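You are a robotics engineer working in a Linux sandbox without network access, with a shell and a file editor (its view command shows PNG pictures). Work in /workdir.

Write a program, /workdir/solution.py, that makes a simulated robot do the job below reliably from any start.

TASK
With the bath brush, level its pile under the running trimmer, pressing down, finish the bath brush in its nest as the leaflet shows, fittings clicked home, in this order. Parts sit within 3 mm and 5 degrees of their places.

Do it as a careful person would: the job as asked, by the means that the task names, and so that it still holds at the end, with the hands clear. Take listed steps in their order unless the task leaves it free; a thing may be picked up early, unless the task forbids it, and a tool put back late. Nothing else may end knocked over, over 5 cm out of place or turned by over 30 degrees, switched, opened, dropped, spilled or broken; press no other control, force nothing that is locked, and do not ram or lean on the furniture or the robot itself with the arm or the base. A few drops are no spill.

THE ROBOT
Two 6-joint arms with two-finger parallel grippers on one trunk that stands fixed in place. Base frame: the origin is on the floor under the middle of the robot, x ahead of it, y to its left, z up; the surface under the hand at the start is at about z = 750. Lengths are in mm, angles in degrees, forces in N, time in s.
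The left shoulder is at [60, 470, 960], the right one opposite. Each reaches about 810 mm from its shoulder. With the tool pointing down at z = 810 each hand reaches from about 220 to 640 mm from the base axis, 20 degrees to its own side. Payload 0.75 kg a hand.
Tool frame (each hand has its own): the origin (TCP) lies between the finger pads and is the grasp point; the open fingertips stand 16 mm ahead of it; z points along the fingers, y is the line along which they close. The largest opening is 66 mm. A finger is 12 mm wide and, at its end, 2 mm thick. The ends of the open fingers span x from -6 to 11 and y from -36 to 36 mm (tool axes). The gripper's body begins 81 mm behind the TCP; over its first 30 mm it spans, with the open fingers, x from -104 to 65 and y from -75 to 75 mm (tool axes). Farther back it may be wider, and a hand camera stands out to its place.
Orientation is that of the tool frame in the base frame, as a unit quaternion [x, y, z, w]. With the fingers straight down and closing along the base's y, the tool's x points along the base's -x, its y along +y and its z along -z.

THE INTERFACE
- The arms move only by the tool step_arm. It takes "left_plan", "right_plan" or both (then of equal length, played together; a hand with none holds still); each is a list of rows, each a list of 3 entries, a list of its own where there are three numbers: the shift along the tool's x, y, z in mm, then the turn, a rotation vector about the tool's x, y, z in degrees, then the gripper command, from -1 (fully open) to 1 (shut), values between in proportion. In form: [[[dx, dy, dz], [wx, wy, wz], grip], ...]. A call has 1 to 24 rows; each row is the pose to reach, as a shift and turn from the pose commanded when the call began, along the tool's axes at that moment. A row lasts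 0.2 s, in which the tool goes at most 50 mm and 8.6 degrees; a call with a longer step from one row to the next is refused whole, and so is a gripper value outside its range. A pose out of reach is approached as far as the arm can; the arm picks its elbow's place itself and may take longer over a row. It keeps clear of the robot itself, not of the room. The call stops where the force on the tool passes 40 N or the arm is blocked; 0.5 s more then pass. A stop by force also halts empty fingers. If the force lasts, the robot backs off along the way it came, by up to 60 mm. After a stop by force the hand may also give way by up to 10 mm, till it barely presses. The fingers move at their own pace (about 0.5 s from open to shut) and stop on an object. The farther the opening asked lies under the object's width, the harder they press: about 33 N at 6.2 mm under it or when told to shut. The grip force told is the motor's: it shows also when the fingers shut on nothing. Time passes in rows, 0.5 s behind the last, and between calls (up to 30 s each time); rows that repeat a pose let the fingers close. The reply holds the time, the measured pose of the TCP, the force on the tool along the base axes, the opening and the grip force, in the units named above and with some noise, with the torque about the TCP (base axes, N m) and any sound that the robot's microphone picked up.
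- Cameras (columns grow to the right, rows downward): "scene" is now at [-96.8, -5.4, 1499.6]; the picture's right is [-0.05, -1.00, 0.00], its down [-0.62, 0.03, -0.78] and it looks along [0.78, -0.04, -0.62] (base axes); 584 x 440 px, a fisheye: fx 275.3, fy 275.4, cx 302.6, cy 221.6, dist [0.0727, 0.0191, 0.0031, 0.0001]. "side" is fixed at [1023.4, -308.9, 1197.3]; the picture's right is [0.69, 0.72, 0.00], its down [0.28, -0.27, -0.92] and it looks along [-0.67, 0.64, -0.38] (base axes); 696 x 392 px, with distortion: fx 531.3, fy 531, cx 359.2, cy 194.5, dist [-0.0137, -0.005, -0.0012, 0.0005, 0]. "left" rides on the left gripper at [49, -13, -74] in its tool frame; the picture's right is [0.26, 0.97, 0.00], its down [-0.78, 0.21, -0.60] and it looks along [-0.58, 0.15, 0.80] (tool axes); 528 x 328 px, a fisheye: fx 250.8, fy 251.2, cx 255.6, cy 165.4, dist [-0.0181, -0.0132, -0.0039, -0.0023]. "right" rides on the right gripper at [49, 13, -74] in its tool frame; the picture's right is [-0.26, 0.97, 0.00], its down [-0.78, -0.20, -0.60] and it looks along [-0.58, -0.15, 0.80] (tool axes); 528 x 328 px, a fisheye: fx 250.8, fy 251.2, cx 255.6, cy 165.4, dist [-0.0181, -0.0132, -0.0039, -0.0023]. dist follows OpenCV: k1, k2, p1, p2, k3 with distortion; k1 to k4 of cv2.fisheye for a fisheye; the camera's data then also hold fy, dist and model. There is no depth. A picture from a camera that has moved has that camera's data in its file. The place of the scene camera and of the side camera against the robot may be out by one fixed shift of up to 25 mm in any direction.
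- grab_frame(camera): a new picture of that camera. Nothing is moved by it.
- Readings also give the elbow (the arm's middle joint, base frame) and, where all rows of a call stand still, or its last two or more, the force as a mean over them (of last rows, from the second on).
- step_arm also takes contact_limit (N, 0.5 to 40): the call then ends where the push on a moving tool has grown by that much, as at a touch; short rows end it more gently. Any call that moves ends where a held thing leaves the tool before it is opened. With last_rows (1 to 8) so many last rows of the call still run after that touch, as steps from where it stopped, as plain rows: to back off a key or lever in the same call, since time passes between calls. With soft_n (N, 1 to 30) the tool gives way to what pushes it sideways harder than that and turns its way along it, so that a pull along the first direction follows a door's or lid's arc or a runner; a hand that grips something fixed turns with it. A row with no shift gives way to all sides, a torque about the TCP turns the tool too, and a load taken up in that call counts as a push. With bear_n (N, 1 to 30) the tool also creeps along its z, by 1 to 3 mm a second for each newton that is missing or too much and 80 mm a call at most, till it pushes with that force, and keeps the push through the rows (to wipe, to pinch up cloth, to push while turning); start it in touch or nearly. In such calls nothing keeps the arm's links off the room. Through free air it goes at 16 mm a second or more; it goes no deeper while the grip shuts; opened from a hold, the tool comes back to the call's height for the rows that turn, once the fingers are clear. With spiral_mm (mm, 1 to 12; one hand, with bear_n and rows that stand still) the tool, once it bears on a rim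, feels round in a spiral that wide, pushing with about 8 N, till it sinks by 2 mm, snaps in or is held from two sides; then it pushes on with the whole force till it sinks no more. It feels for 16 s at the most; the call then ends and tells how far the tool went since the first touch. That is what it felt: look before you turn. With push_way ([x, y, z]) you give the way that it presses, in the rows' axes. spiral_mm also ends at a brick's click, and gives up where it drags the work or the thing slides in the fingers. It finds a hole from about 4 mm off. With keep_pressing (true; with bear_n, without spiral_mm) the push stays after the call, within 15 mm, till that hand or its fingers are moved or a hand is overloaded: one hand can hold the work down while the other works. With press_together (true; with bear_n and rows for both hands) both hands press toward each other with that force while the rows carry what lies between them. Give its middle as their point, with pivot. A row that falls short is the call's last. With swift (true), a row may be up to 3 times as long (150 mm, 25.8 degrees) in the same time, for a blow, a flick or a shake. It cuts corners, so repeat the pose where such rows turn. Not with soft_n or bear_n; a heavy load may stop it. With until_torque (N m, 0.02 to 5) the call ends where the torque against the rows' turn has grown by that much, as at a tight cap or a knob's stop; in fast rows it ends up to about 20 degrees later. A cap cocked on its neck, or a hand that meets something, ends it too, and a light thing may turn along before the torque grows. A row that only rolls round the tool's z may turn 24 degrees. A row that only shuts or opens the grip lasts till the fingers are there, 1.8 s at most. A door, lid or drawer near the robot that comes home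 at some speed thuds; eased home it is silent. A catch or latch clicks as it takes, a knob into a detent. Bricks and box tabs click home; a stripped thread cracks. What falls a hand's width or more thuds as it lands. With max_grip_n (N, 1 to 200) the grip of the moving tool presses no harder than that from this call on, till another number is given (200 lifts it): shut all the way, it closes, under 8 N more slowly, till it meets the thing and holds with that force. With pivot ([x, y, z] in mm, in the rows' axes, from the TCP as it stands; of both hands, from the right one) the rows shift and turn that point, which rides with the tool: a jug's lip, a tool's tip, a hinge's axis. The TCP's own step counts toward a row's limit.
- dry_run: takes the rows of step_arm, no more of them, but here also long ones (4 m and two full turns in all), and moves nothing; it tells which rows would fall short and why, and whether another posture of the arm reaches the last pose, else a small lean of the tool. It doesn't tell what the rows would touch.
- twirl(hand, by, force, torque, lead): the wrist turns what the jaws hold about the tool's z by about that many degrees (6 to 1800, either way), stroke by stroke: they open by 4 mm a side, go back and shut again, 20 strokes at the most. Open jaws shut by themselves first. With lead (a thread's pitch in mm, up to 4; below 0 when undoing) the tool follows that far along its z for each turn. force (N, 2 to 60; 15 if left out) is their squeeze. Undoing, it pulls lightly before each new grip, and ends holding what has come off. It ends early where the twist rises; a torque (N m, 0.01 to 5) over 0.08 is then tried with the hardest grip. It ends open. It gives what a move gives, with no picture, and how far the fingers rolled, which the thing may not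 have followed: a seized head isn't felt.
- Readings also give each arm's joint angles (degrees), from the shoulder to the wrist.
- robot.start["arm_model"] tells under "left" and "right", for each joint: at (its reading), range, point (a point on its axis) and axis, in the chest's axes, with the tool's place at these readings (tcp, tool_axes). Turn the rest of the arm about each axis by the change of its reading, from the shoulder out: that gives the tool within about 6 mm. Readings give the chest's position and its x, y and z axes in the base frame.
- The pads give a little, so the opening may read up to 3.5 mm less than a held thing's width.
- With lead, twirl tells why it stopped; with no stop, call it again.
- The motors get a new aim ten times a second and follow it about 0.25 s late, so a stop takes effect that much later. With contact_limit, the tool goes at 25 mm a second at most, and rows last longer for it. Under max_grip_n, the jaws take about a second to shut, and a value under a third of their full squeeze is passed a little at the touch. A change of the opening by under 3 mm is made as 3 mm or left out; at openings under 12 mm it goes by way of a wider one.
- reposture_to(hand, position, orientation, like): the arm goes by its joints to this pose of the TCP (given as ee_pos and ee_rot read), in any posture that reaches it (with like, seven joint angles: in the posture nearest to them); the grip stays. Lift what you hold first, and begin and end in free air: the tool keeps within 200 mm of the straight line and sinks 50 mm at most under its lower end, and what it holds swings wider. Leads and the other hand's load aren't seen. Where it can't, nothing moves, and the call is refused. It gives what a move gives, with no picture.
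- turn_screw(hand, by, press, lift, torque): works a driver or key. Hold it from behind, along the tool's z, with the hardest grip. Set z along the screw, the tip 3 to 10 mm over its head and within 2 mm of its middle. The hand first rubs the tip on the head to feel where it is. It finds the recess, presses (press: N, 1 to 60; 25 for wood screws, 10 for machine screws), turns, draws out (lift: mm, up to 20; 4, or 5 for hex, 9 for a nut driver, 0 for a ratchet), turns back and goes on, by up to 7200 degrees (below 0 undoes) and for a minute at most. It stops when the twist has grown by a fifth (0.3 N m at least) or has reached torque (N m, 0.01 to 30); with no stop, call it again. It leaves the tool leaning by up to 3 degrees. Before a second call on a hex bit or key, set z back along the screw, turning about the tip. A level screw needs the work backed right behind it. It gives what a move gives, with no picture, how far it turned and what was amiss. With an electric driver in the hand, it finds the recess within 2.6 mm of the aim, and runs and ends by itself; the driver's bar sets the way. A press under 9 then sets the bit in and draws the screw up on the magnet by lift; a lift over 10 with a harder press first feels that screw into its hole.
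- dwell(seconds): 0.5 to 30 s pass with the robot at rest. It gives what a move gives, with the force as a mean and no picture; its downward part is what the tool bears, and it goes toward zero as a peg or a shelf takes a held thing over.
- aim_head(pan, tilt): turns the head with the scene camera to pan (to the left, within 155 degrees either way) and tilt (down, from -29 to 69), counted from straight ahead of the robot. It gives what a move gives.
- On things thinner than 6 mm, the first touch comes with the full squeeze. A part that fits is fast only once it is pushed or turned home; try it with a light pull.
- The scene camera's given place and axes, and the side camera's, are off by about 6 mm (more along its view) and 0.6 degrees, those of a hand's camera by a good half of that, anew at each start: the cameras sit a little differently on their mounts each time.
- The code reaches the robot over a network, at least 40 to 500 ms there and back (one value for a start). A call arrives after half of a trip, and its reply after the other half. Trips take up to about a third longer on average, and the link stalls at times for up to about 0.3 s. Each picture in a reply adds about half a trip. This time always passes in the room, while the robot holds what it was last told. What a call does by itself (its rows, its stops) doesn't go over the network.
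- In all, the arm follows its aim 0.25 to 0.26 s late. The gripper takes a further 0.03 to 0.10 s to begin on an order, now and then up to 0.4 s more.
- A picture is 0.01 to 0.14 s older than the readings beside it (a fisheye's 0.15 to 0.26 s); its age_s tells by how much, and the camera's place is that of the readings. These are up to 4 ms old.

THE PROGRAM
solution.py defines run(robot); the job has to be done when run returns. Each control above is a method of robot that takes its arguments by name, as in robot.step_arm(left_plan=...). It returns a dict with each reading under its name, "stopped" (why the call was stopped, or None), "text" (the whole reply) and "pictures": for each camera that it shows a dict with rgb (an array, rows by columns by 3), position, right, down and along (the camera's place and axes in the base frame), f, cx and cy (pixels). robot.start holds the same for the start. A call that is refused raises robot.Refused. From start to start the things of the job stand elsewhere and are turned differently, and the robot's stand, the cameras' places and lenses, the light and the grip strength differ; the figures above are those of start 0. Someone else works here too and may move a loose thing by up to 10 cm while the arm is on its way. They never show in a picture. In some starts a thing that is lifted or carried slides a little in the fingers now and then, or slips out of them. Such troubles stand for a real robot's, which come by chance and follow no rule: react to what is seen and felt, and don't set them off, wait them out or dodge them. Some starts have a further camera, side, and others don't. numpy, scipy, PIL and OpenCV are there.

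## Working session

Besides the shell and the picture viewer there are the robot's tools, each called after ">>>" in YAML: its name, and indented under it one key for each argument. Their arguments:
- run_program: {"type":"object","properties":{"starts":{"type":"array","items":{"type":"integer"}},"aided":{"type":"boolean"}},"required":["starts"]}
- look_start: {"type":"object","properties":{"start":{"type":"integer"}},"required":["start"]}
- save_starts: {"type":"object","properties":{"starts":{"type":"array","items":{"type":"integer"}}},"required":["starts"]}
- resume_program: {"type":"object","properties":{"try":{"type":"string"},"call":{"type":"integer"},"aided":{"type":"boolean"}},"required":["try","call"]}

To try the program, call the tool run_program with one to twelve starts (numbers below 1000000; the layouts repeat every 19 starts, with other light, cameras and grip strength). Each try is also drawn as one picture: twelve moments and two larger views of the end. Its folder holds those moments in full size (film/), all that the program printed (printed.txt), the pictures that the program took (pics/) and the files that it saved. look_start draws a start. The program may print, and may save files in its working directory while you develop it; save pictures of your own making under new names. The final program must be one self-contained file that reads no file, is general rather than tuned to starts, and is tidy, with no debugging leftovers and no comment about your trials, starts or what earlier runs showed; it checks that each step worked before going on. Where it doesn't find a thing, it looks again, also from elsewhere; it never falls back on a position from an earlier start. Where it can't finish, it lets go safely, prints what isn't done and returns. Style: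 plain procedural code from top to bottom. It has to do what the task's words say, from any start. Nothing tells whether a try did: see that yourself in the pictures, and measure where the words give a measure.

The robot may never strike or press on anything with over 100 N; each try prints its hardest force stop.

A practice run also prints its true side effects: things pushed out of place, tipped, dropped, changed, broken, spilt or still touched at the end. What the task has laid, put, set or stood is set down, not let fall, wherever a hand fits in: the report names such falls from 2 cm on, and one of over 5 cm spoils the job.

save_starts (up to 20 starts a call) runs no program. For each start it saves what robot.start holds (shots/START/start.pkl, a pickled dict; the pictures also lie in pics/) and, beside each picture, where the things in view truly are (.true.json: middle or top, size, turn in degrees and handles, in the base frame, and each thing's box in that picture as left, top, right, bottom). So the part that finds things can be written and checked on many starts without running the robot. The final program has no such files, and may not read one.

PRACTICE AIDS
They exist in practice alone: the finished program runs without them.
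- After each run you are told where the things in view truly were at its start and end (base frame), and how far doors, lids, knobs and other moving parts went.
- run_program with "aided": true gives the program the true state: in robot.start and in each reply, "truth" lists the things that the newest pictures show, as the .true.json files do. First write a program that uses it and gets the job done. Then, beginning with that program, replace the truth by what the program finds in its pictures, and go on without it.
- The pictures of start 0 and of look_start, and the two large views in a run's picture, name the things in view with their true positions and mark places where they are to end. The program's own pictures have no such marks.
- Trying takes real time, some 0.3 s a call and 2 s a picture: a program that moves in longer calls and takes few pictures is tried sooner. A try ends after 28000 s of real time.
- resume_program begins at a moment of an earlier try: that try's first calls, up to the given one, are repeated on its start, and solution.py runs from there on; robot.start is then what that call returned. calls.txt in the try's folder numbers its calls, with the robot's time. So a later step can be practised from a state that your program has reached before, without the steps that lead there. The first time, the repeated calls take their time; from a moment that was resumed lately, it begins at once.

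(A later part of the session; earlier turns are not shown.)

```bash
cd /workdir && cat src/p5_job.py | head -c 29800
```

```text
# ---------------------------------------------------------------- taking and setting down

# Where a part is held, how far up the fingers, how wide it is there, by which step the hand
# may be turned round it, and by which turn it looks the same again.
GRASP = {'brush': ((78, 0, 10), 5, 34, 180, 360), 'grip': ((0, 0, 8), 3.5, 24, 180, 180),
         'rivet': ((0, 0, 25.3), 3, 11.5, 15, 15), 'pad': ((0, 0, 15.7), 3, 19.5, 15, 15),
         'eyelet': ((0, 0, 19.9), 3, 18, 15, 15), 'loop': ((0, 0, 25.5), 5, 4.5, 180, 180)}
HOPELESS = 400  # a grasp that costs more is not tried


def across(name):
    return GRASP[kind(name)][2]


def grasp_pose(point, bite, yaw, tilt):
    return flat(*point, yaw) @ turn('Y', 180 - tilt) @ up(bite)


def hindrance(h, T, opening, faces):
    """How far each of many poses is out of reach or cramped, and its joint angles."""
    q, balls = joints_for(h, T), hand_balls(h, opening)
    balls[:, 3] += np.clip(-0.15 * balls[:, 2] - 2, -2, 12)
    return 10 * shortfall(h, q, T) + 10 * np.maximum(-clearance(h, q, balls, faces), 0), q


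def awkwardness(h, T, opening, faces):
    """How badly each of many poses suits fine work, and its joint angles."""
    cost, q = hindrance(h, T, opening, faces)
    straight = np.maximum(60 - q[:, 2], 0) ** 2 + np.maximum(35 - q[:, 4], 0) ** 2
    return cost + 180 - lean(T) + straight / 15 + abs(q[:, 3]) / 3 + abs(q[:, 5]) / 30, q


def choose(name, goal):
    """The best grasp for both taking and putting: its cost, its hand, and it as seen from the part and the goal."""
    point, bite, _, step, alike = GRASP[kind(name)]
    yaw, tilt = grid(range(0, 360, step), range(-40, 57, 8))
    G, faces, options = grasp_pose(point, bite, yaw, tilt), obstacles(name), []
    for h in HANDS:
        (a, qa), (b, qb) = (awkwardness(h, T @ G, across(name) + 16, faces) for T in (world(name), goal))
        cost = 0.6 * a[:, None] + b + 0.08 * abs(qa[:, None] - qb).max(2) + 0.04 * abs(qa - S['q'][h]).max(1)[:, None]
        # Only a tilted hand's camera sees a fitting's foot.
        cost += 3 * np.maximum((20 if name == 'pad' else 8) - tilt, 0) * (name in FITTINGS)
        cost[(tilt[:, None] != tilt) | ((yaw[:, None] - yaw) % alike != 0)] = np.inf
        i, j = np.unravel_index(cost.argmin(), cost.shape)
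        options.append((cost[i, j], h, G[i], G[j]))
    return min(options, key=lambda option: option[0])


def viewpoint(h, target, headings, slopes, distances):
    """The easiest pose from which a hand's camera looks past its fingers at a point, and its cost."""
    way, slope, distance, roll = grid(headings, slopes, distances, range(0, 360, 15))
    T = frame(target) @ turn('ZYZ', way, 90 + slope, roll) @ up(-distance) @ turn('X', -15) @ inv(local(h + ' camera'))
    q, balls = joints_for(h, T), hand_balls(h, 66)
    cost = 10 * shortfall(h, q, T) + lacking(35 - clearance(h, q, balls, obstacles()), (50 - q[:, 2]) / 3)
    cost += abs(q[:, 3]) / 5 + abs(q[:, 5]) / 20 + distance / 5
    return cost.min(), T[cost.argmin()]


def look(h, *rough):
    return fit(picture(h), rough=rough)


def loosen(name, by):
    """Allow for a part having slid or, in the fingers, pivoted."""
    if holder(name) in HANDS:
        swing = min(by, 5) * (5 if GRASP[kind(name)][3] < 180 else 1.5)
        doubt(name, (0.7 * by, 0.15 * by, 0.5 * by, swing / 2, swing, 0.5 * by), axes=inv(local(name)) @ up(-3))
    else:
        doubt(name, by * np.array([0.7, 0.7, 0.05, 0.05, 0.05, 0.4]))


def spot(h, name, *rough):
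    """Make sure that a part is where it is believed to be, or close by."""
    before, views = belief(), []
    for wider in (0, 4, 13):
        restore(before)
        loosen(name, wider)
        doubt(h, min(wider, 4) * np.array([0.6, 0.6, 0.6, 0.1, 0.1, 0.1]))
        views.append((look(h, *((holder(name), name) if wider else rough))[name] - wider / 80, belief()))
        if views[-1][0] > (0.5 if name == 'brush' else 0.35):
            break
    share, best = max(views, key=lambda view: view[0])
    restore(best if share > 0.2 else before)
    if share <= 0.2:
        raise Lost(f'the {name} is not where it was')


def in_fingers(h, name):
    return -3.8 < width(h) - across(name) < 2


def watch(h, *rough, shaken=1.0):
    """Make sure that the hand still holds its part, and see how it lies in the fingers."""
    name = held(h)
    if not in_fingers(h, name):
        raise Lost(f'the {name} has left the fingers')
    loosen(name, shaken)
    spot(h, name, *rough, *[name] * (shaken >= 1))


def take(h, name, G, as_held=None, above=45):
    """Grasp a part at G. One that looks the same when turned counts as grasped at as_held."""
    for _ in range(3):
        S['grip'][h] = 1 - (across(name) + 22) / 33
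        travel(h, up(above) @ world(name) @ G)
        spot(h, name, holder(name))
        drive(h, line(h, up(4) @ world(name) @ G), 0.5, learn=0.15)
        spot(h, name)
        settle(h, world(name) @ G, 2 if name == 'brush' else 1.3)
        T = between(h, name) @ G
        jaws(h, 0)
        if in_fingers(h, name):
            T = flat(y=-T[1, 3]) @ T @ inv(G if as_held is None else as_held)
            S['taken from'][name] = holder(name), between(holder(name), h) @ T
            place(name, h, T, (0.3, 0.3, 0.3, 0.5, 0.5, 1))
            return watch(h)
        jaws(h, across(name) + 22)
        lift(h, 25)
        doubt(name, (2, 2, 2, 1, 1, 2))
    raise Lost(f'the {name} cannot be grasped')


def fetch(name, goal):
    """Take a part so that it can be put at a goal. Tells which hand has it."""
    if holder(name) not in HANDS:
        if name == 'brush' and choose(name, goal)[0] > HOPELESS:
            to_board()
        cost, h, G, as_held = choose(name, goal)
        if cost > HOPELESS:
            raise Trouble(f'the {name} is out of reach')
        rest(HANDS[h == 'left'])
        take(h, name, G, as_held)
    return holder(name)


def over(h, parent, seat, by):
    """The pose of the hand that brings its part so far over a seat."""
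    return up(by) @ world(parent) @ seat @ inv(local(held(h)))


def offset(name, parent, seat):
    return gap(inv(seat) @ between(parent, name))


def carry(h, parent, seat, by):
    lift(h, 22)
    watch(h)
    travel(h, over(h, parent, seat, by), 0.6)
    watch(h, 'trimmer' if parent == 'trimmer' else 'board')


def aim(h, parent, seat, by, within):
    """Bring the held part by eye to that height over its seat."""
    for _ in range(2):
        drive(h, line(h, over(h, parent, seat, by)), 0.3, learn=0.15)
        watch(h, shaken=0.5)
        if norm(offset(held(h), parent, up(by) @ seat) * (1, 1, 0.4, 0.2, 0.2, 0.3)) < within:
            break


def lies_flat(name, parent, level=0):
    T = between(parent, name)
    place(name, parent, flat(*T[:2, 3], level, heading(T[:, 0])), (1.5, 1.5, 0.2, 0.2, 0.2, 1))


def let_go(h, parent):
    """Open the fingers and lift them off."""
    name = held(h)
    if name == 'brush':
        lies_flat(name, parent)
    else:
        place(name, parent, between(parent, name), (1, 1, 1, 1.5, 1.5, 1.5))
    jaws(h, across(name) + 16)
    lift(h, 25)
    spot(h, name, name)


def set_down(h, parent, seat, force):
    """Lay the brush down with the hand tilted as when it took it, even where it has drooped in the fingers."""
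    G = frame(between('brush', h)[:3, 3], inv(S['nodes']['brush']['T'])[:3, :3])
    drive(h, line(h, world(parent) @ seat @ G), 0.1, (0, 0, -force))
    watch(h, shaken=3)


# ---------------------------------------------------------------- levelling the pile

# Tracks of the brush's head on the trimmer's table, where the drum lies along x = 0: from the edge
# up to the drum, from there half way under it, and right through. They sweep the offcuts aside and
# pass the guide post behind the drum. The later ones ask less reach of the arm.
TRACKS = [([(-159, -37), (-96, -36), (-76, -20)], [(-60, -14), (-25, -6), (13, -4)], [(-50, -11), (5, -10), (43, -22)]),
          ([(-113, 50), (-107, 40), (-108, -2), (-76, -9)], [(-25, -4), (13, 6)], [(5, 4), (20, 17), (31, 35), (42, 46)]),
          ([(-125, 28), (-100, 15), (-76, 5)], [(-25, 8), (12, 17)], [(5, 8), (22, 28), (40, 55)])]
HALF_WAY, THROUGH = 5, 35  # from these x on, the middle of the pile and all of it have been under the drum
SQUARELY, ANYHOW = [21], [17, 20, 23, 26, 40]  # slants to the feed; the drum snatches at an uncut pile fed askew
LEVELLED = 41  # a levelled pile stands lower than this
DIP = 3  # the hand tips forward by this much to keep the head down
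TABLE_SIDES = solid(None, TABLE + (0, 0, 500), TABLE - (0, 0, 500))['planes']


def outward(parent, x, y, skew=0):
    """Poses of the brush on the board or the trimmer's table, with its handle to the left shoulder."""
    back = between(parent, 'left shoulder')[:, 3]
    return flat(x, y, 0, heading((back[0] - x, back[1] - y)) + skew)


def stations(start, points, slant, step):
    """Poses of the brush about a step apart along a track, at that slant or less."""
    points = np.vstack([start[:2, 3], points])
    done = np.r_[0, np.cumsum(norm(np.diff(points, axis=0), axis=1))]
    at = np.linspace(0, done[-1], int(done[-1] / step) + 2)
    x, y = (np.interp(at, done, values) for values in points.T)
    yaw = np.maximum(heading(outward('trimmer', x, y)[..., 0].T), 180 - slant)
    return flat(x, y, 0, yaw + (heading(start[:, 0]) % 360 - yaw) * np.maximum(1 - at / 30, 0))


def backing(T):
    """How far a pose (trimmer's axes) lies inside the edge of its table."""
    return -(TABLE_SIDES @ T[:, 3]).max()


def turning_place(G):
    """The cost of the best place on the board for the left hand to hold the brush at G, and that place."""
    x, y, skew = grid(np.arange(-180, 181, 10.0), np.arange(-72, 73, 9.0), range(-30, 31, 10))
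    seats = outward('board', x, y, skew)
    body = np.array([[0, 0, 4, 42]] + [[along, 0, 4, 18] for along in range(50, 190, 15)])
    room = room_round(world('board') @ seats, body, obstacles('brush', BOARD_Z + 4))
    overhang = (abs(seats @ (90, 0, 0, 1))[:, :2] - (229, 109)).max(1)
    cost = lacking(22 - room, overhang + 10) + abs(y) / 20
    for above in (0, 45):
        cramped, q = hindrance('left', up(above) @ world('board') @ seats @ G, 56, obstacles('brush'))
        cost += cramped + lacking(q[:, 2] - 135, 70 - q[:, 2], 3 * (abs(q[:, 3]) - 62)) / 20 + abs(q[:, 3]) / 10
    return cost.min(), seats[cost.argmin()]


def carrying_grasp(seat):
    """A grasp from behind that is within reach at a seat on the trimmer's table, and its turning place."""
    options = []
    # The flatter the hand, the nearer its camera comes to the end of the handle.
    for tilt, least in ((30, 112), (38, 112), (46, 112), (53, 116), (60, 130)):
        grasps = grasp_pose((np.arange(least, 141, 2), 0, 6.5), 0, 180, tilt)
        elbow = joints_for('left', up(20) @ world('trimmer') @ seat @ grasps)[:, 2]
        effort = 2 * grasps[:, 0, 3] + 2 * lacking(46 - elbow) + tilt / 2
        cost, turned = turning_place(grasps[effort.argmin()])
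        options.append((cost + effort.min(), grasps[effort.argmin()], turned))
    return min(options, key=lambda option: option[0])[1:]


def sliding_grasp(start, points, slants):
    """The cost of the best grasp and slant for a track, and these two.

    The hand has to pass the trimmer's column, and its camera, which hangs low, the table.
    """
    balls, options = hand_balls('left', across('brush')), []
    low, tall = obstacles('brush', TRIMMER_Z - 80), obstacles('brush', TRIMMER_Z + 12)
    for slant, along, tilt in zip(*grid(slants, (160, 175, 190), range(46, 89, 3))):
        G = grasp_pose((along, 0, 11), 0, 180, tilt)
        T = world('trimmer') @ stations(start, points, slant, 10) @ G
        T[1:] = T[1:] @ turn('Y', DIP + 1)
        q = joints_for('left', T)
        hand = hand_at('left', q)
        cost = 20 * shortfall('left', q, T) + lacking(
            11 - room_round(hand, balls, tall), 11 - clearance('left', q, balls[:1], tall),
            (14 - room_round(hand, balls[-1:], low)) / 1.2, 1.3 * (5 - room_round(hand, balls, low)),
            (50 - q[:, 2]) / 5, (36 - q[:, 2]) / 2, (abs(q[:, 3]) - 35) / 4)
        options.append((cost.max() + cost.mean() + (along + np.ptp(q[:, 3])) / 3 + tilt / 4, G, slant))
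    return min(options, key=lambda option: option[0])


def tracks():
    """The set of tracks that suits the arm, the earlier the better."""
    if 'tracks' not in S:
        costs = [sliding_grasp(outward('trimmer', *entry[-1]), last, ANYHOW)[0] for entry, _, last in TRACKS]
        S['tracks'] = TRACKS[np.argmin(np.add(costs, (0, 110, 170)))]
    return S['tracks']


def slide(a, b, G, force, speed=0.15):
    """Slide the brush from a to b, bearing down as hard as will not tip it over the edge. False if it sticks."""
    down = min(force, 70 / max(5 - min(backing(a @ G), backing(b @ G)), 1))
    way, before = (world('trimmer') @ (b - a) @ G)[:2, 3], width('left')
    # The push bends the hand up, which would lift the brush's head.
    q = joints_for('left', world('trimmer') @ b @ G @ turn('Y', 0.25 * down))
    push = np.r_[0.18 * (down + 1.5) * way / (norm(way) + 1), -down]
    free = drive('left', q, speed, push, learn=0.3 * np.eye(6)[0])
    anchor('left')
    # The brush stays flat and pivots in the fingers.
    node = S['nodes']['brush']
    node['T'] = turn('Y', -world('brush')[2, 0] / RAD) @ node['T']
    behind = (world('left') - hand_at('left', q))[:3, 3] @ world('brush')[:3, 0]
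    return free and behind < 6 and abs(width('left') - before) < 0.8


def shove(points):
    """Move the brush along a track on the trimmer's table."""
    _, G, slant = sliding_grasp(local('brush'), points, ANYHOW[-1:])
    track = stations(local('brush'), points, slant, 20)
    take('left', 'brush', G, above=25)
    for a, b in zip(track, track[1:]):
        slide(a, b, G, 0.5)
    watch('left')
    let_go('left', 'trimmer')


def stroke(points, slants):
    """Pass the head under the drum and back, pressing down. Tells how far it got."""
    _, G, slant = sliding_grasp(local('brush'), points, slants)
    track, k = stations(local('brush'), points, slant, 8), 0
    take('left', 'brush', G, above=25)
    look('right', 'left')
    while k < len(track) - 1 and slide(track[k], track[k + 1], G @ turn('Y', DIP), 5, 0.06):
        k += 1
    look('right', 'left')
    deepest = between('trimmer', 'left')
    back = track[[*range(k, 0, -3), 0]]
    for a, b in zip(back, back[1:]):
        slide(a, b, G @ turn('Y', DIP), 5)
    watch('left', shaken=3)
    reached = (deepest @ local('brush'))[0, 3]
    let_go('left', 'trimmer')
    return reached


def pile_top():
    """How high the rear of the pile stands: seen from the side, it is brown before the green machine."""
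    pic = picture('right')
    fit(pic, rough=['left'])
    head = local('brush')[:3, 3]
    facing = between('right camera', 'trimmer') @ flat(*head, heading(between('trimmer', 'right camera')[:3, 3] - head))
    aside, z = np.meshgrid(np.arange(-50, -19.0), np.arange(54, 25, -1.0))
    uv = project(pic, put(facing, np.dstack([0 * z, aside, z])))
    r, g, _ = cv2.split(cv2.blur(cv2.remap(pic['smooth'], np.float32(uv), None, cv2.INTER_LINEAR), (5, 1)))
    brown = (r - g) / (r + g + 30)
    return np.percentile(z[2 + (brown[4:] - brown[:-4]).argmax(0), 0], 92)


def to_trimmer(seat):
    """Turn the brush on the board, take it from behind and lay it on the trimmer's table."""
    G, turned = carrying_grasp(seat)
    h = fetch('brush', world('board') @ turned)
    carry(h, 'board', turned, 14)
    set_down(h, 'board', turned, 2)
    let_go(h, 'board')
    rest('right')
    take('left', 'brush', G)
    carry('left', 'trimmer', seat @ flat(165), 20)
    for back, by in ((100, 8), (55, 3), (0, 2)):
        aim('left', 'trimmer', seat @ flat(back), by, 3)
    set_down('left', 'trimmer', seat, 0.5)
    let_go('left', 'trimmer')


def level_pile():
    entry, half_way, right_through = tracks()
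    if holder('brush') != 'trimmer':
        to_trimmer(outward('trimmer', *entry[0]))
    S['grip']['right'] = -1.0
    pile = put(world('trimmer'), (*entry[-1], 40))
    for slope in (14, 1):
        travel('right', viewpoint('right', pile, range(50, 91, 10), [slope], range(220, 461, 30))[1])
        look('right', 'trimmer', 'left')
    if local('brush')[0, 3] < -95:
        shove(entry[1:])
    for _ in range(3):
        if S['reached'] < HALF_WAY:
            S['reached'] = stroke(half_way, SQUARELY)
    for less in (0, 2, 4, 6):
        S['reached'] = max(S['reached'], stroke(right_through, ANYHOW))
        if pile_top() < LEVELLED + less / 2 and S['reached'] > THROUGH - less:
            return
    raise Trouble('the pile is not level')


def to_board():
    """Take the brush from behind, as far off as it may lie, and lay it on the board."""
    rest('right')
    if holder('brush') == 'trimmer' and local('brush')[0, 3] > -95:
        shove(tracks()[0][-2::-1])
    G, turned = carrying_grasp(between('trimmer', 'brush'))
    take('left', 'brush', G, above=25)
    carry('left', 'board', turned, 25)
    aim('left', 'board', turned, 14, 4)
    set_down('left', 'board', turned, 2)
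    let_go('left', 'board')


# ---------------------------------------------------------------- finishing the brush

# For each part: what takes it, where its foot is when it is home, and how deep that is.
SEATS = {'brush': ('board', NEST, 7), 'grip': ('brush', flat(GRIP_X, 0, HANDLE_TOP), 2.5),
         **{f'rivet {k + 2}': ('grip', flat(k * RIVET_PITCH, 0, -11.8), 22.8) for k in (-1, 0, 1)},
         'pad': ('brush', flat(PAD_X, 0, 6.3), 11.7), 'eyelet': ('brush', flat(EYELET_X, 0, 0.7), 17.3),
         'loop': ('brush', flat(EYELET_X, 0, 9.1), 14)}

# Where a part does not go in, the aim is shifted by these steps in turn.
SHIFTS = [(0, 0)] * 4 + [(0, 1), (0, -1), (1, 0), (-1, 0), (0, -1.6), (0, 1.6), (-1.6, 0), (1.6, 0)]
SWAY = np.array([(1, 0, 0), (-1, 0, 0), (0, 1, 0), (0, -1, 0)]).repeat(4, 0) * np.tile((0.5, 1, 1, 0), 4)[:, None]

# Rocking a fitting in: how far its foot is set back and above the hole, its cant, the push aside and down.
ROCKING = np.vstack([np.linspace((1.2, 5, 20, 0, 0), (1.2, 0.3, 20, 0, 0), 4),
                     np.linspace((1.2, 0, 20, 0, 1), (0, 0, 20, 1.5, 2), 3), [(0, 0, 20, 1.5, 2)] * 2,
                     np.linspace((0, 0, 18, 1.5, 2.5), (0, -1.5, 0, 1.5, 2.5), 10),
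                     np.linspace((0, -2, 0, 0.8, 3), (0, -3, 0, 0, 3), 3)])


def unseated(name):
    """How a part is shifted and turned from its seat."""
    return offset(name, *SEATS[name][:2])


def in_hole(name, parent, seat, depth):
    off = offset(name, parent, seat)
    return norm(off[:2]) < 4 and off[2] < min(8, 0.7 * depth)


def in_nest(within):
    middle = put(inv(NEST) @ between('board', 'brush'), (77, 0, 0)) - (77, 0, 0)
    return holder('brush') == 'board' and norm(middle) < within and norm(unseated('brush')[3:]) < 3


def sideways(h, way, force):
    """A level push in that direction, kept so small that the hand could not run far with it."""
    push, q = put(turn('Z', way), (force, 0, 0)), S['q'][h]
    run_off = norm((hand_at(h, q + give(h, q, push)) - hand_at(h, q))[:3, 3])
    return push * min(1, 5 * force / (run_off + 1e-6))


def lay_in_nest():
    if holder('brush') == 'trimmer':
        to_board()
    for within in (2, 2, 2.5):
        if in_nest(within):
            return
        near = in_nest(3.5)
        h = fetch('brush', world('board') @ NEST)
        if not near:
            carry(h, 'board', NEST, 18)
            aim(h, 'board', NEST, 10, 1.5)
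        set_down(h, 'board', NEST, 1)
        let_go(h, 'board')
    if not in_nest(3):
        raise Trouble('the brush does not lie in its nest')


def lay_grip():
    """Lower the grip on to its bed and sway it till it drops in."""
    parent, seat, depth = SEATS['grip']
    h = fetch('grip', world(parent) @ seat)
    carry(h, parent, seat, 16)
    for shift in SHIFTS:
        aimed = seat @ flat(*shift)
        aim(h, parent, aimed, depth + 4, 1.3)
        drive(h, line(h, over(h, parent, aimed, depth + 1.5), over(h, parent, aimed, -1)), 0.06)
        rows = through(h, over(h, parent, aimed @ frame(1.5 * SWAY), -1))
        follow(h, rows, [sideways(h, heading(way), norm(way)) for way in SWAY @ world(parent)[:3, :3].T])
        loosen('brush', 2)
        watch(h, 'brush')
        if (abs(unseated('grip')) < (2, 2, 1.5, 4, 1.5, 2)).all():
            return let_go(h, parent)
        lift(h, 14)
        watch(h, shaken=0.5)
    raise Trouble('the grip does not sink into its bed')


def drop_in(h, parent, seat, depth):
    """Bring the foot of the held fitting straight into its hole."""
    aim(h, parent, seat, depth + 5, 1.5)
    drive(h, line(h, over(h, parent, seat, depth + 2), over(h, parent, seat, depth - 4)), 0.07)


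def rock_in(h, parent, seat, depth, tried):
    """Catch the hole with the lower edge of the canted fitting's foot, and rock it upright."""
    def canted(way, back, z, cant):
        mouth = flat(*put(world(parent) @ seat, (0, 0, depth)), way)
        return mouth @ flat(-back, 0, z) @ turn('Y', cant) @ inv(mouth) @ over(h, parent, seat, depth)

    ways = heading(over(h, parent, seat, 0)[:, 0]) + np.array([90, -90, 0, 180])
    k = np.argmin(awkwardness(h, canted(ways, 0, 3, 20), width(h), obstacles())[0] + (0, 0, 60, 60) + 30 * tried)
    tried[k] += 1
    drive(h, line(h, canted(ways[k], 1.2, 7, 20)), 0.3, learn=0.15)
    watch(h, shaken=0.5)
    back, z, cant, aside, down = ROCKING.T
    pushes = np.outer(aside, sideways(h, ways[k], 1)) - np.outer(down, (0, 0, 1))
    follow(h, through(h, canted(ways[k], back, z, cant)), pushes)


def sink(h, parent, seat):
    """Lower the held fitting in its hole as far as it goes easily, twisting it where it sticks."""
    def height():
        return offset(held(h), parent, seat)[2]

    stuck = 0
    while height() > 4 and stuck < 3:
        high, low, twist = height(), max(height() - 7, 2), (10, 0, -10, 0) * 2 if stuck else (0, 0, 0)
        poses = over(h, parent, seat @ turn('Z', twist), np.linspace(high, low, len(twist) + 1)[1:])
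        follow(h, through(h, poses), np.zeros((len(twist), 3)))
        if height() > (high + low) / 2:
            stuck += 1
            watch(h)


def stand_in(h, parent, seat, depth):
    """Stand the held fitting in a hole."""
    name, tried = held(h), np.zeros(4)
    carry(h, parent, seat, depth + 14)
    for k, shift in enumerate(SHIFTS):
        if name == 'eyelet' or k % 2 != (name == 'loop'):
            rock_in(h, parent, seat @ flat(*shift), depth, tried)
        else:
            drop_in(h, parent, seat @ flat(*shift), depth)
        jostled()
        watch(h)
        off = offset(name, parent, seat)
        if norm(off[:2]) < (10 if off[2] < depth - 2 else 0.7):
            sink(h, parent, seat)
        if in_hole(name, parent, seat, depth):
            return
        lift(h, depth + 14 - offset(name, parent, seat)[2])
        watch(h)
    raise Trouble(f'the {name} does not go into its hole')


def jostled():
    loosen('brush', 1)
    doubt('grip', (0.4, 0.4, 0.3, 0.5, 0.2, 0.4))


def click_home(h):
    """Press harder and harder till the click is heard; sway the push, in case it is not straight."""
    q, down = S['q'][h], np.array([0, 0, -1])
    for pushes in (np.outer((4, 8, 12), down), np.outer((16, 20), down), 14 * down + 2 * SWAY, 20 * down + 3 * SWAY,
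                   np.outer((24, 28, 31), down)):
        if S['clicked'] or not follow(h, [q] * len(pushes), pushes):
            break


def push_home(h, name):
    """Press on a fitting that stands in its hole, with the lower corner of the shut fingers."""
    parent, seat, _ = SEATS[name]
    tilt = np.arange(-40, 41, 4)
    top = max(unseated(name)[2] - 2, 1) + BULK[kind(name)][0]['v'][:, 2].max()
    poses = (seat @ grasp_pose((0, 0, top), 0, heading(-between(parent, h)[:, 0]), tilt)
             @ flat(-np.clip(tilt / 3, -4, 4)))
    T = poses[awkwardness(h, world(parent) @ poses, 0, obstacles(name))[0].argmin()]
    S['grip'][h] = 1.0
    drive(h, line(h, up(18) @ world(parent) @ T, up(7) @ world(parent) @ T), 0.2, learn=0.15)
    look(h)
    drive(h, line(h, up(3) @ world(parent) @ T, up(-1) @ world(parent) @ T), 0.07)
    click_home(h)
    lift(h, 25)
    jaws(h, 40)
    jostled()
    doubt(name, (0.5, 0.5, 2, 1, 1, 0))
    spot(h, name)


def fit_part(name):
    parent, seat, depth = SEATS[name]
    if not S['clicked']:
        h = fetch(name, world(parent) @ seat)
        stand_in(h, parent, seat, depth)
        if name == 'loop':
            click_home(h)
        watch(h)
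        let_go(h, parent)
        for _ in range(4):
            if name != 'loop' and not S['clicked']:
                push_home(h, name)
    if not (S['clicked'] and in_hole(name, parent, seat, depth)):
        raise Trouble(f'the {name} has not clicked home')
```

```bash
cd /workdir && cat src/p6_run.py src/p4_start.py src/dev.py
```

```text
# ---------------------------------------------------------------- after a mishap

# The ways in which a fallen part can lie: how high its foot is, and how far it has tipped.
FALLEN = {'grip': [(0, 0)], 'rivet': [(2.7, 82.6)], 'pad': [(3.1, 62), (9.7, 90), (0, 0)],
          'eyelet': [(5.2, 78), (0, 0)], 'loop': [(2.9, 78.5), (9, 102)]}


def put_back(h):
    """Leave a held part in its hole, or else where it came from, and open the fingers."""
    name = held(h)
    parent, seat = S['taken from'][name]
    if name != 'brush' and in_hole(name, *SEATS[name]):
        parent = SEATS[name][0]
    elif not in_fingers(h, name):
        parent, below = floor(put(world(name), GRASP[kind(name)][0]))
        lies_flat(name, parent, below[2, 3])
    elif offset(name, parent, seat)[2] > 5:
        with suppress(Trouble):
            if name in FITTINGS:
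                parent, seat = 'board', flat(*LAID_OUT[name], 0, heading(between('board', name)[:, 0]))
                stand_in(h, parent, seat, TRAY_TOP)
            else:
                carry(h, parent, seat, 25)
        if norm(offset(name, parent, seat)[:2]) > 10:
            travel(h, over(h, parent, seat, 25), 0.6)
        drive(h, line(h, over(h, parent, seat, 1)), 0.1)
    place(name, parent, between(parent, name), (2, 2, 1, 1, 1, 2))
    jaws(h, across(name) + 16)


def withdraw():
    for h in HANDS:
        if held(h):
            put_back(h)
        if abs(S['q'][h] - REST).max() > 5:
            lift(h, 25)
            rest(h)


def floor(point):
    """What a part dropped at a point would lie on, and the pose of that spot in its axes."""
    T = inv(world('trimmer')) @ frame(point)
    if T[2, 3] > -20 and backing(T) > 0:
        return 'trimmer', flat(*T[:2, 3])
    x, y, _ = put(inv(world('board')), point)
    on_board, on_tray = abs(x) < 229 and abs(y) < 109, 75 < x < 215 and -5 < y < 90
    return 'board', flat(x, y, TRAY_TOP * on_tray if on_board else BENCH_Z - BOARD_Z)


def view(name, point):
    """A picture of a place, by the hand that gets there best, with all but the named part laid on it."""
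    distances = (320, 380) if name == 'brush' else (200, 280)
    options = {h: viewpoint(h, point, range(0, 360, 30), (35, 50, 65), distances) for h in HANDS}
    h = min(HANDS, key=lambda h: options[h][0])
    rest(HANDS[h == 'left'])
    S['grip'][h] = -1.0
    travel(h, options[h][1])
    pic = picture(h)
    fit(pic, [other for other in S['shown'] if not rides_on(other, name)], [floor(point)[0]])
    return pic


def lies_at(name, parent, T):
    """Look whether a part lies at about this pose, and take over how it lies."""
    T = world(parent) @ T
    pic = view(name, put(T, GRASP[kind(name)][0]))
    if name != 'brush':
        return seek(pic, name, [T] * 2, (5, 5, 1.5, 1, 1, 3), 0.6, parent) > 0.45
    # The handle looks much the same end for end.
    if seek(pic, name, [T, T @ flat(2 * GRIP_X, yaw=180)] * 3, (12, 12, 6, 6, 6, 3), 1, parent) < 0.55:
        return False
    if lean(local(name)) < 3 and abs(put(local(name), (78, 0, 0))[2]) < 6:
        lies_flat(name, parent)
    return True


def lies_near(name, point):
    """Look whether a part lies anyhow near a point, and make sure of it with a second look."""
    parent, middle = floor(point)
    below = world(parent) @ middle
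    pic = view(name, below[:3, 3])
    if name == 'brush':
        guesses = [T for T in brushes(pic, below[2, 3]) if norm(T[:, 3] - below[:, 3]) < 350]
        return (seek(pic, name, guesses * 2, (20, 20, 4, 10, 10, 6), 0.85, parent, 2000) > 0.55
                and lies_at(name, parent, local(name)))
    guesses = [below @ flat(0, 0, z, yaw) @ turn('X', tipped)
               for z, tipped in FALLEN[kind(name)] for yaw in range(0, 360, 30)]
    if seek(pic, name, guesses, (45, 45, 0.1, 0.1, 0.1, 12), 0.75, parent, 2000) < 0.45:
        return False
    step = floor(world(name)[:3, 3])[1][2, 3] - middle[2, 3]
    return lies_at(name, parent, up(step) @ local(name))


def find(name):
    """Look for a part where it is believed to be, below there, where else it belongs, and all round."""
    last = put(world(name), GRASP[kind(name)][0])
    around = np.vstack([put(world('board'), ring(90, 0, n=2)), last + ring(130, 0, n=5)])
    if not (lies_at(name, holder(name), local(name)) or lies_near(name, last)
            or lies_at(name, *S['taken from'][name]) or lies_at(name, *SEATS[name][:2])
            or any(lies_near(name, point) for point in around)):
        raise Trouble(f'the {name} is nowhere to be seen')


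def recover(name):
    """Free the hands, find a part again, and lay anew what lies loose under its seat."""
    withdraw()
    find('brush')
    if name != 'brush':
        find(name)
        lay_in_nest()
    if name == FITTINGS[0] and not in_hole(name, *SEATS[name]):
        find('grip')
        lay_grip()


def attempt(name, step, *given):
    """Do a step, and start it over after a mishap."""
    S['clicked'] = False
    for mishaps in range(5):
        try:
            still_held = name != 'brush' and holder(name) in HANDS and in_fingers(holder(name), name)
            if mishaps > (1 if still_held else 0):
                recover(name)
            return step(*given)
        except (Trouble, S['robot'].Refused) as trouble:
            print(f'Mishap: {trouble}')
    raise Trouble('too many mishaps')


def run(robot):
    steps = [('level the pile', 'brush', level_pile), ('lay the brush in its nest', 'brush', lay_in_nest),
             ('lay the grip in its bed', 'grip', lay_grip)]
    steps += [(f'click the {name} home', name, fit_part, name) for name in FITTINGS]
    steps += [('leave the brush straight in its nest', 'brush', lay_in_nest)]
    try:
        wake(robot)
        survey()
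        while steps:
            attempt(*steps[0][1:])
            steps.pop(0)
    except (Trouble, robot.Refused) as trouble:
        print(f'Stopped: {trouble}. Not done:', '; '.join(step[0] for step in steps))
    try:
        withdraw()
    except (Trouble, robot.Refused) as trouble:
        print(f'The hands are not clear: {trouble}')
# ---------------------------------------------------------------- the first look round

REST = np.array([75, -30, 108, 0, 95, 30.0])
HEAD_VIEWS = ((12, 44), (0, 52), (28, 40), (-20, 44))


def wake(robot):
    """Start the filter, draw both arms back, and learn how the hands' cameras see the fingers."""
    S.update(robot=robot, nodes={}, x=np.zeros(0), cov=np.zeros((0, 0)), shown=[], q={}, aim={}, adrift=set(HANDS),
             grip=dict.fromkeys(HANDS, -1.0), lag={h: np.zeros(6) for h in HANDS}, clicked=False,
             reached=-np.inf, rng=np.random.default_rng(0))
    S['taken from'] = {name: ('board', flat(*at)) for name, at in LAID_OUT.items()}
    start = robot.start
    place('scene camera', 'room', camera_pose(start['pictures']['scene']), (14, 14, 14, 0.5, 0.5, 0.5))
    for h in HANDS:
        hand = frame(start[h + '_ee_pos'], Rot.from_quat(start[h + '_ee_rot']).as_matrix()) @ frame(TIPS)
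        place(h + ' shoulder', 'room', flat(60, -470 * SIDE[h], 960), (2, 2, 2, 0.2, 0.2, 0))
        place(h + ' joints', h + ' shoulder', None, (1.3, 1.5, 2.5, 2.8, 2.5, 3))
        place(h + ' flange', h + ' joints', frame(TIPS), (1.2, 1.2, 1.5, 0.3, 0.3, 0))
        place(h, h + ' flange', np.eye(4), (1, 1, 1, 0.25, 0.25, 0.25))
        place(h + ' camera', h, inv(hand) @ camera_pose(start['pictures'][h]), (2.3, 2.3, 4.8, 0.3, 0.3, 0.3))
    note(start)
    for h in HANDS:
        # The joints' errors largely cancel at the fingertips.
        J = (adjoint(inv(world(h))) @ twists(h))[:3]
        S['cov'] -= S['cov'] @ J.T @ inv(J @ S['cov'] @ J.T + 50 * np.eye(3)) @ J @ S['cov']
        see_fingers(h)


def see_fingers(h):
    """The fingers' edges are those that stay while the arm draws back and the background changes."""
    anchor(h)
    pics, path = [picture(h)], [S['q'][h] - (0, 10, 0, 0, 0, 0)]
    for pitch in (65, 5, 35, REST[4]):
        drive(h, path + [np.r_[REST[:4], pitch, REST[5]]])
        pics, path = pics + [picture(h)], []
    lasting = np.mean([np.maximum(nearness(pic, 'any'), nearness(pic, 'grey')) for pic in pics], 0)
    align(dict(pics[0], dark=lasting), h, 3000)
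    if max(min(fit(pic, [h + ' finger -', h + ' finger +'], reach=3).values()) for pic in pics) < 0.3:
        raise Trouble(f'the {h} camera does not show the fingers')
    doubt(h + ' camera', (0.3, 0.3, 0.6, 0, 0, 0))


def rest(h):
    if abs(S['q'][h] - REST).max() > 5:
        travel(h, hand_at(h, REST))


def brushes(pic, level):
    """The poses on a level that would make the blue patches of a picture the brush's handle."""
    return [T @ turn('Z', yaw) @ flat(-95, 0, -12) for T in patches(pic, 'blue', level + 12) for yaw in (0, 180)]


def survey():
    """Find the board, the trimmer and the leaflet with the head's camera."""
    place('board', 'room', np.eye(4))
    for name in ('brush', 'grip'):
        place(name, 'board', flat(*LAID_OUT[name]), (1, 1, 0.1, 0.1, 0.1, 1))
    for pan, tilt in HEAD_VIEWS:
        note(S['robot'].aim_head(pan=pan, tilt=tilt))
        before, pic = belief(), picture('scene')
        boards = [T @ inv(local('brush')) for T in brushes(pic, BOARD_Z)]
        if seek(pic, 'board', boards * 2, (15, 15, 0, 0, 0, 3), 0.72) > 0.5:
            trimmers = [flat(*T[:2, 3] - (0, y), TRIMMER_Z)
                        for T in patches(pic, 'green', TRIMMER_Z + 60) for y in (270, 190)]
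            if seek(pic, 'trimmer', trimmers, (45, 45, 1, 0.1, 0.1, 4), 0.5, n=2000) > 0.42:
                break
        restore(before)
    else:
        raise Trouble('the board or the trimmer is not to be seen')
    x, y = world('board')[:2, 3]
    beside = flat(x - 95, y + 500, BENCH_Z)
    if seek(pic, 'leaflet', [beside] * 2, (25, 30, 0, 0, 0, 5), 0.5) < 0.25:
        place('leaflet', 'room', beside @ flat(y=-20))
    for name in FITTINGS:
        place(name, 'board', flat(*LAID_OUT[name]), (1, 1, 0.1, 0.1, 0.1, 1))
    fit(pic, [name for name in S['shown'] if 'finger' not in name])
    for h in HANDS:
        look(h, 'board')


# ---------------------------------------------------------------- development only
import pickle, time, traceback, base64, zlib, os
from PIL import Image
np.set_printoptions(precision=1, suppress=True, linewidth=220)
D = dict(n=0, log=[], states={}, pics={})
def say(*a): print(f"[{D['n']} {S.get('reply',{}).get('clock',0):.0f}s]", *a)
def extra(r): return ' | '.join(l[:260] for l in r['text'].split('\n') if l and not l.startswith(('left_','right_','chest','head','clock','stops so far')) and 'joints allow' not in l)
class Spy:
    def __init__(s, robot): s.r = robot; s.start = robot.start; s.Refused = robot.Refused
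    def __getattr__(s, k):
        def call(**kw):
            D['states'][D['n']] = zlib.compress(pickle.dumps({a: ({x: y for x, y in b.items() if x != 'pictures'} if a == 'reply' else b) for a, b in S.items() if a != 'robot'}), 1)
            r = getattr(s.r, k)(**kw); D['n'] += 1
            D['log'].append((D['n'], k, kw, {a: b for a, b in r.items() if a != 'pictures'}))
            if k == 'grab_frame': D['pics'][D['n']] = r['pictures'][kw['camera']]
            elif extra(r): say('   TEXT', extra(r))
            if 'truth' in r: D['truth'] = r['truth']
            return r
        return call
def overlay(pic, tag=''):
    o = outline(pic, S['shown']); off, w = edges(pic, o, 2); k = 2
    im = cv2.resize(np.ascontiguousarray(pic['rgb']), None, fx=k, fy=k, interpolation=cv2.INTER_CUBIC)
    for i, p in enumerate(o['uv']):
        cv2.circle(im, tuple(np.round(((p + .5) * k - .5) * 8).astype(int)), 7, (0, 255, 0) if abs(off[i]) < 1.3 and w[i] > .3 else (255, 0, 255), -1, cv2.LINE_AA, 3)
    Image.fromarray(im).save(f"fit{D['n']:03d}{tag}.jpg", quality=88)
_look = look
def look(h, *a, **k):
    global picture
    keep = picture
    def picture(c): D['pic'] = keep(c); return D['pic']
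    try: r = _look(h, *a, **k)
    finally: picture = keep
    overlay(D['pic']); say('look', h[0], ' '.join(f"{k[0] + k[-1]}{v:.2f}" for k, v in r.items() if v > 0), ('held %s' % gap(between(held(h), h) @ turn('Y', 180))) if held(h) else '')
    return r
def tip(h): return world(h)[:3, 3]
def Fr(h): return np.array(S['reply'][h + '_ft_force']).round().astype(int)
_drive = drive
def drive(h, path, speed=1.0, push=(0, 0, 0), **k):
    r = _drive(h, path, speed, push, **k); q = np.atleast_2d(path)[-1]
    D['log'].append((D['n'], 'drive', h, q, S['q'][h].copy(), S['aim'][h].copy(), push if any(push) else None))
    say('drive', h[0], tip(h).round().astype(int), 'miss', tip(h) - hand_at(h, q)[:3, 3], 'F', Fr(h), 'w', width(h), 'q', S['q'][h].round().astype(int), *(['push', np.array(push)] if any(push) else []))
    return r
_jaws = jaws
def jaws(h, *a, **k):
    p = tip(h); _jaws(h, *a, **k); say('jaws', a, k, width(h), S['reply'][h + '_finger_force'], 'moved', tip(h) - p)
def where(name):
    if name in SEATS and name != 'brush': return offset(name, *SEATS[name][:2])
    return gap(between('trimmer', name)) if world(name)[2, 3] > 950 else offset(name, 'board', NEST)
def wrap(fn, info):
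    f = globals()[fn]
    def g(*a, **k):
        try: r = f(*a, **k)
        except Trouble as e: say('>', fn, 'RAISED', repr(e)); raise
        say('>', fn, *info(r, *a, **k)); return r
    globals()[fn] = g
TN = {'brush': 'bath brush', 'grip': 'wooden grip', 'rivet': 'brass rivet', 'pad': 'red thumb pad', 'eyelet': 'steel eyelet', 'loop': 'white hanging loop', 'board': 'work board'}
MID = {'brush': (77, 0, 23), 'grip': (0, 0, 5.5), 'rivet': (0, 0, 13.8), 'pad': (0, 0, 9.7), 'eyelet': (0, 0, 11.2), 'loop': (0, 0, 17.7), 'board': (0, 0, -4)}
def true(name):
    c = put(world(name), MID[kind(name)]); L = [t for t in D.get('truth', []) if t['name'] == TN[kind(name)]]
    if not L: return ''
    t = min(L, key=lambda t: norm(t['centre'] - c))
    return f"TRUE {np.array(t['centre']).astype(int)} yaw {t.get('yaw')} tilt {t.get('tilt')} est-true {c - t['centre']}"
wrap('take', lambda r, h, name, *a, **k: (h, name, 'in hand', gap(between(name, h) @ turn('Y', 180)), 'w', width(h), true(name)))
wrap('aim', lambda r, h, *a, **k: (held(h), where(held(h)), true(held(h))))
wrap('carry', lambda r, h, *a, **k: (held(h), 'in hand', gap(between(held(h), h) @ turn('Y', 180)), true(held(h))))
for fn in ('sink', 'drop_in', 'rock_in'): wrap(fn, lambda r, h, *a: (held(h), *a[3:], 'in by', round(SEATS[held(h)][2] - where(held(h))[2], 1), where(held(h)), Fr(h), true(held(h))))
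wrap('click_home', lambda r, h: (S['clicked'], between('brush', h)[:3, 3], Fr(h)))
wrap('pile_top', lambda r: (r,))
wrap('find', lambda r, name: (name, holder(name), gap(local(name)), true(name)))
wrap('put_back', lambda r, h: (h,))
def true_head():
    L = {t['name']: t for t in D.get('truth', [])}
    if 'sanding drum' in L: D['drum'] = L['sanding drum']
    if 'drum' not in D or 'bath brush' not in L: return ''
    B = L['bath brush']; p = put(flat(*B['centre'], B['yaw']), (-77, 0, -23))
    return f"TRUE {put(inv(flat(*D['drum']['centre'][:2], 990, 1.7)), p).round()} s{181.7 - B['yaw']:.0f} t{B.get('tilt')}"
wrap('slide', lambda r, a, b, G, f, *s: (r, b[:2, 3].round(), round(180 - heading(b[:, 0])), where('brush')[:3], round(180 - heading(between('trimmer', 'brush')[:, 0])), Fr('left'), width('left'), true_head()))
wrap('stroke', lambda r, *a: (round(r, 1), true_head()))
wrap('shove', lambda r, p: (where('brush'), true_head()))
wrap('push_home', lambda r, h, name: (name, S['clicked'], where(name), true(name)))
wrap('lay_grip', lambda r: (where('grip'), true('grip')))
wrap('let_go', lambda r, h, *a: (D['last'], where(D['last']), true(D['last'])))
_let_go = let_go
def let_go(h, *a): D['last'] = held(h); return _let_go(h, *a)
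wrap('fit_part', lambda r, name: (name, 'clicked', S['clicked'], where(name), true(name), where('brush')[[0, 1, 5]]))
wrap('lay_in_nest', lambda r: (where('brush'), true('brush')))
wrap('set_down', lambda r, *a, **k: (where('brush'), true('brush')))
wrap('sliding_grasp', lambda r, st, p, s: (p[-1], round(r[0]), r[1][0, 3], round(180 - lean(r[1])), r[2]))
wrap('carrying_grasp', lambda r, s: (r[0][0, 3], round(180 - lean(r[0])), gap(r[1])[[0, 1, 5]].round(), joints_for('left', world('board') @ r[1] @ r[0]).round()[2:5]))
wrap('choose', lambda r, name, goal: (name, r[1], 'tilt', round(180 - lean(r[2])), joints_for(r[1], world(name) @ r[2]).round(), joints_for(r[1], goal @ r[3]).round(), 'cost', round(r[0])))
_watch = watch
def watch(h, *a, **k):
    _watch(h, *a, **k)
    if held(h) != 'brush' and norm(where(held(h))[:2]) < 9: say('  at', where(held(h)), true(held(h))[:40])
_seek = seek
def seek(pic, name, *a, **k):
    r = _seek(pic, name, *a, **k); say('seek', name, round(r, 2), gap(world(name)) if name in S['nodes'] else None)
    if name in S['nodes']: overlay(pic)
    return r
_run = globals().get('run')
def run(robot):
    robot = Spy(robot); D['truth'] = robot.start.get('truth', [])
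    try:
        if 'STATE' in globals():
            S.update(pickle.loads(zlib.decompress(base64.b64decode(STATE))), robot=robot); D['n'] = CALL
        (globals().get('trial') or _run)(robot)
        say('END')
    except Exception: print(traceback.format_exc())
    pickle.dump({k: D[k] for k in ('log', 'states', 'pics')}, open('dev.pkl', 'wb'))
    print(' ' * 3000)
```

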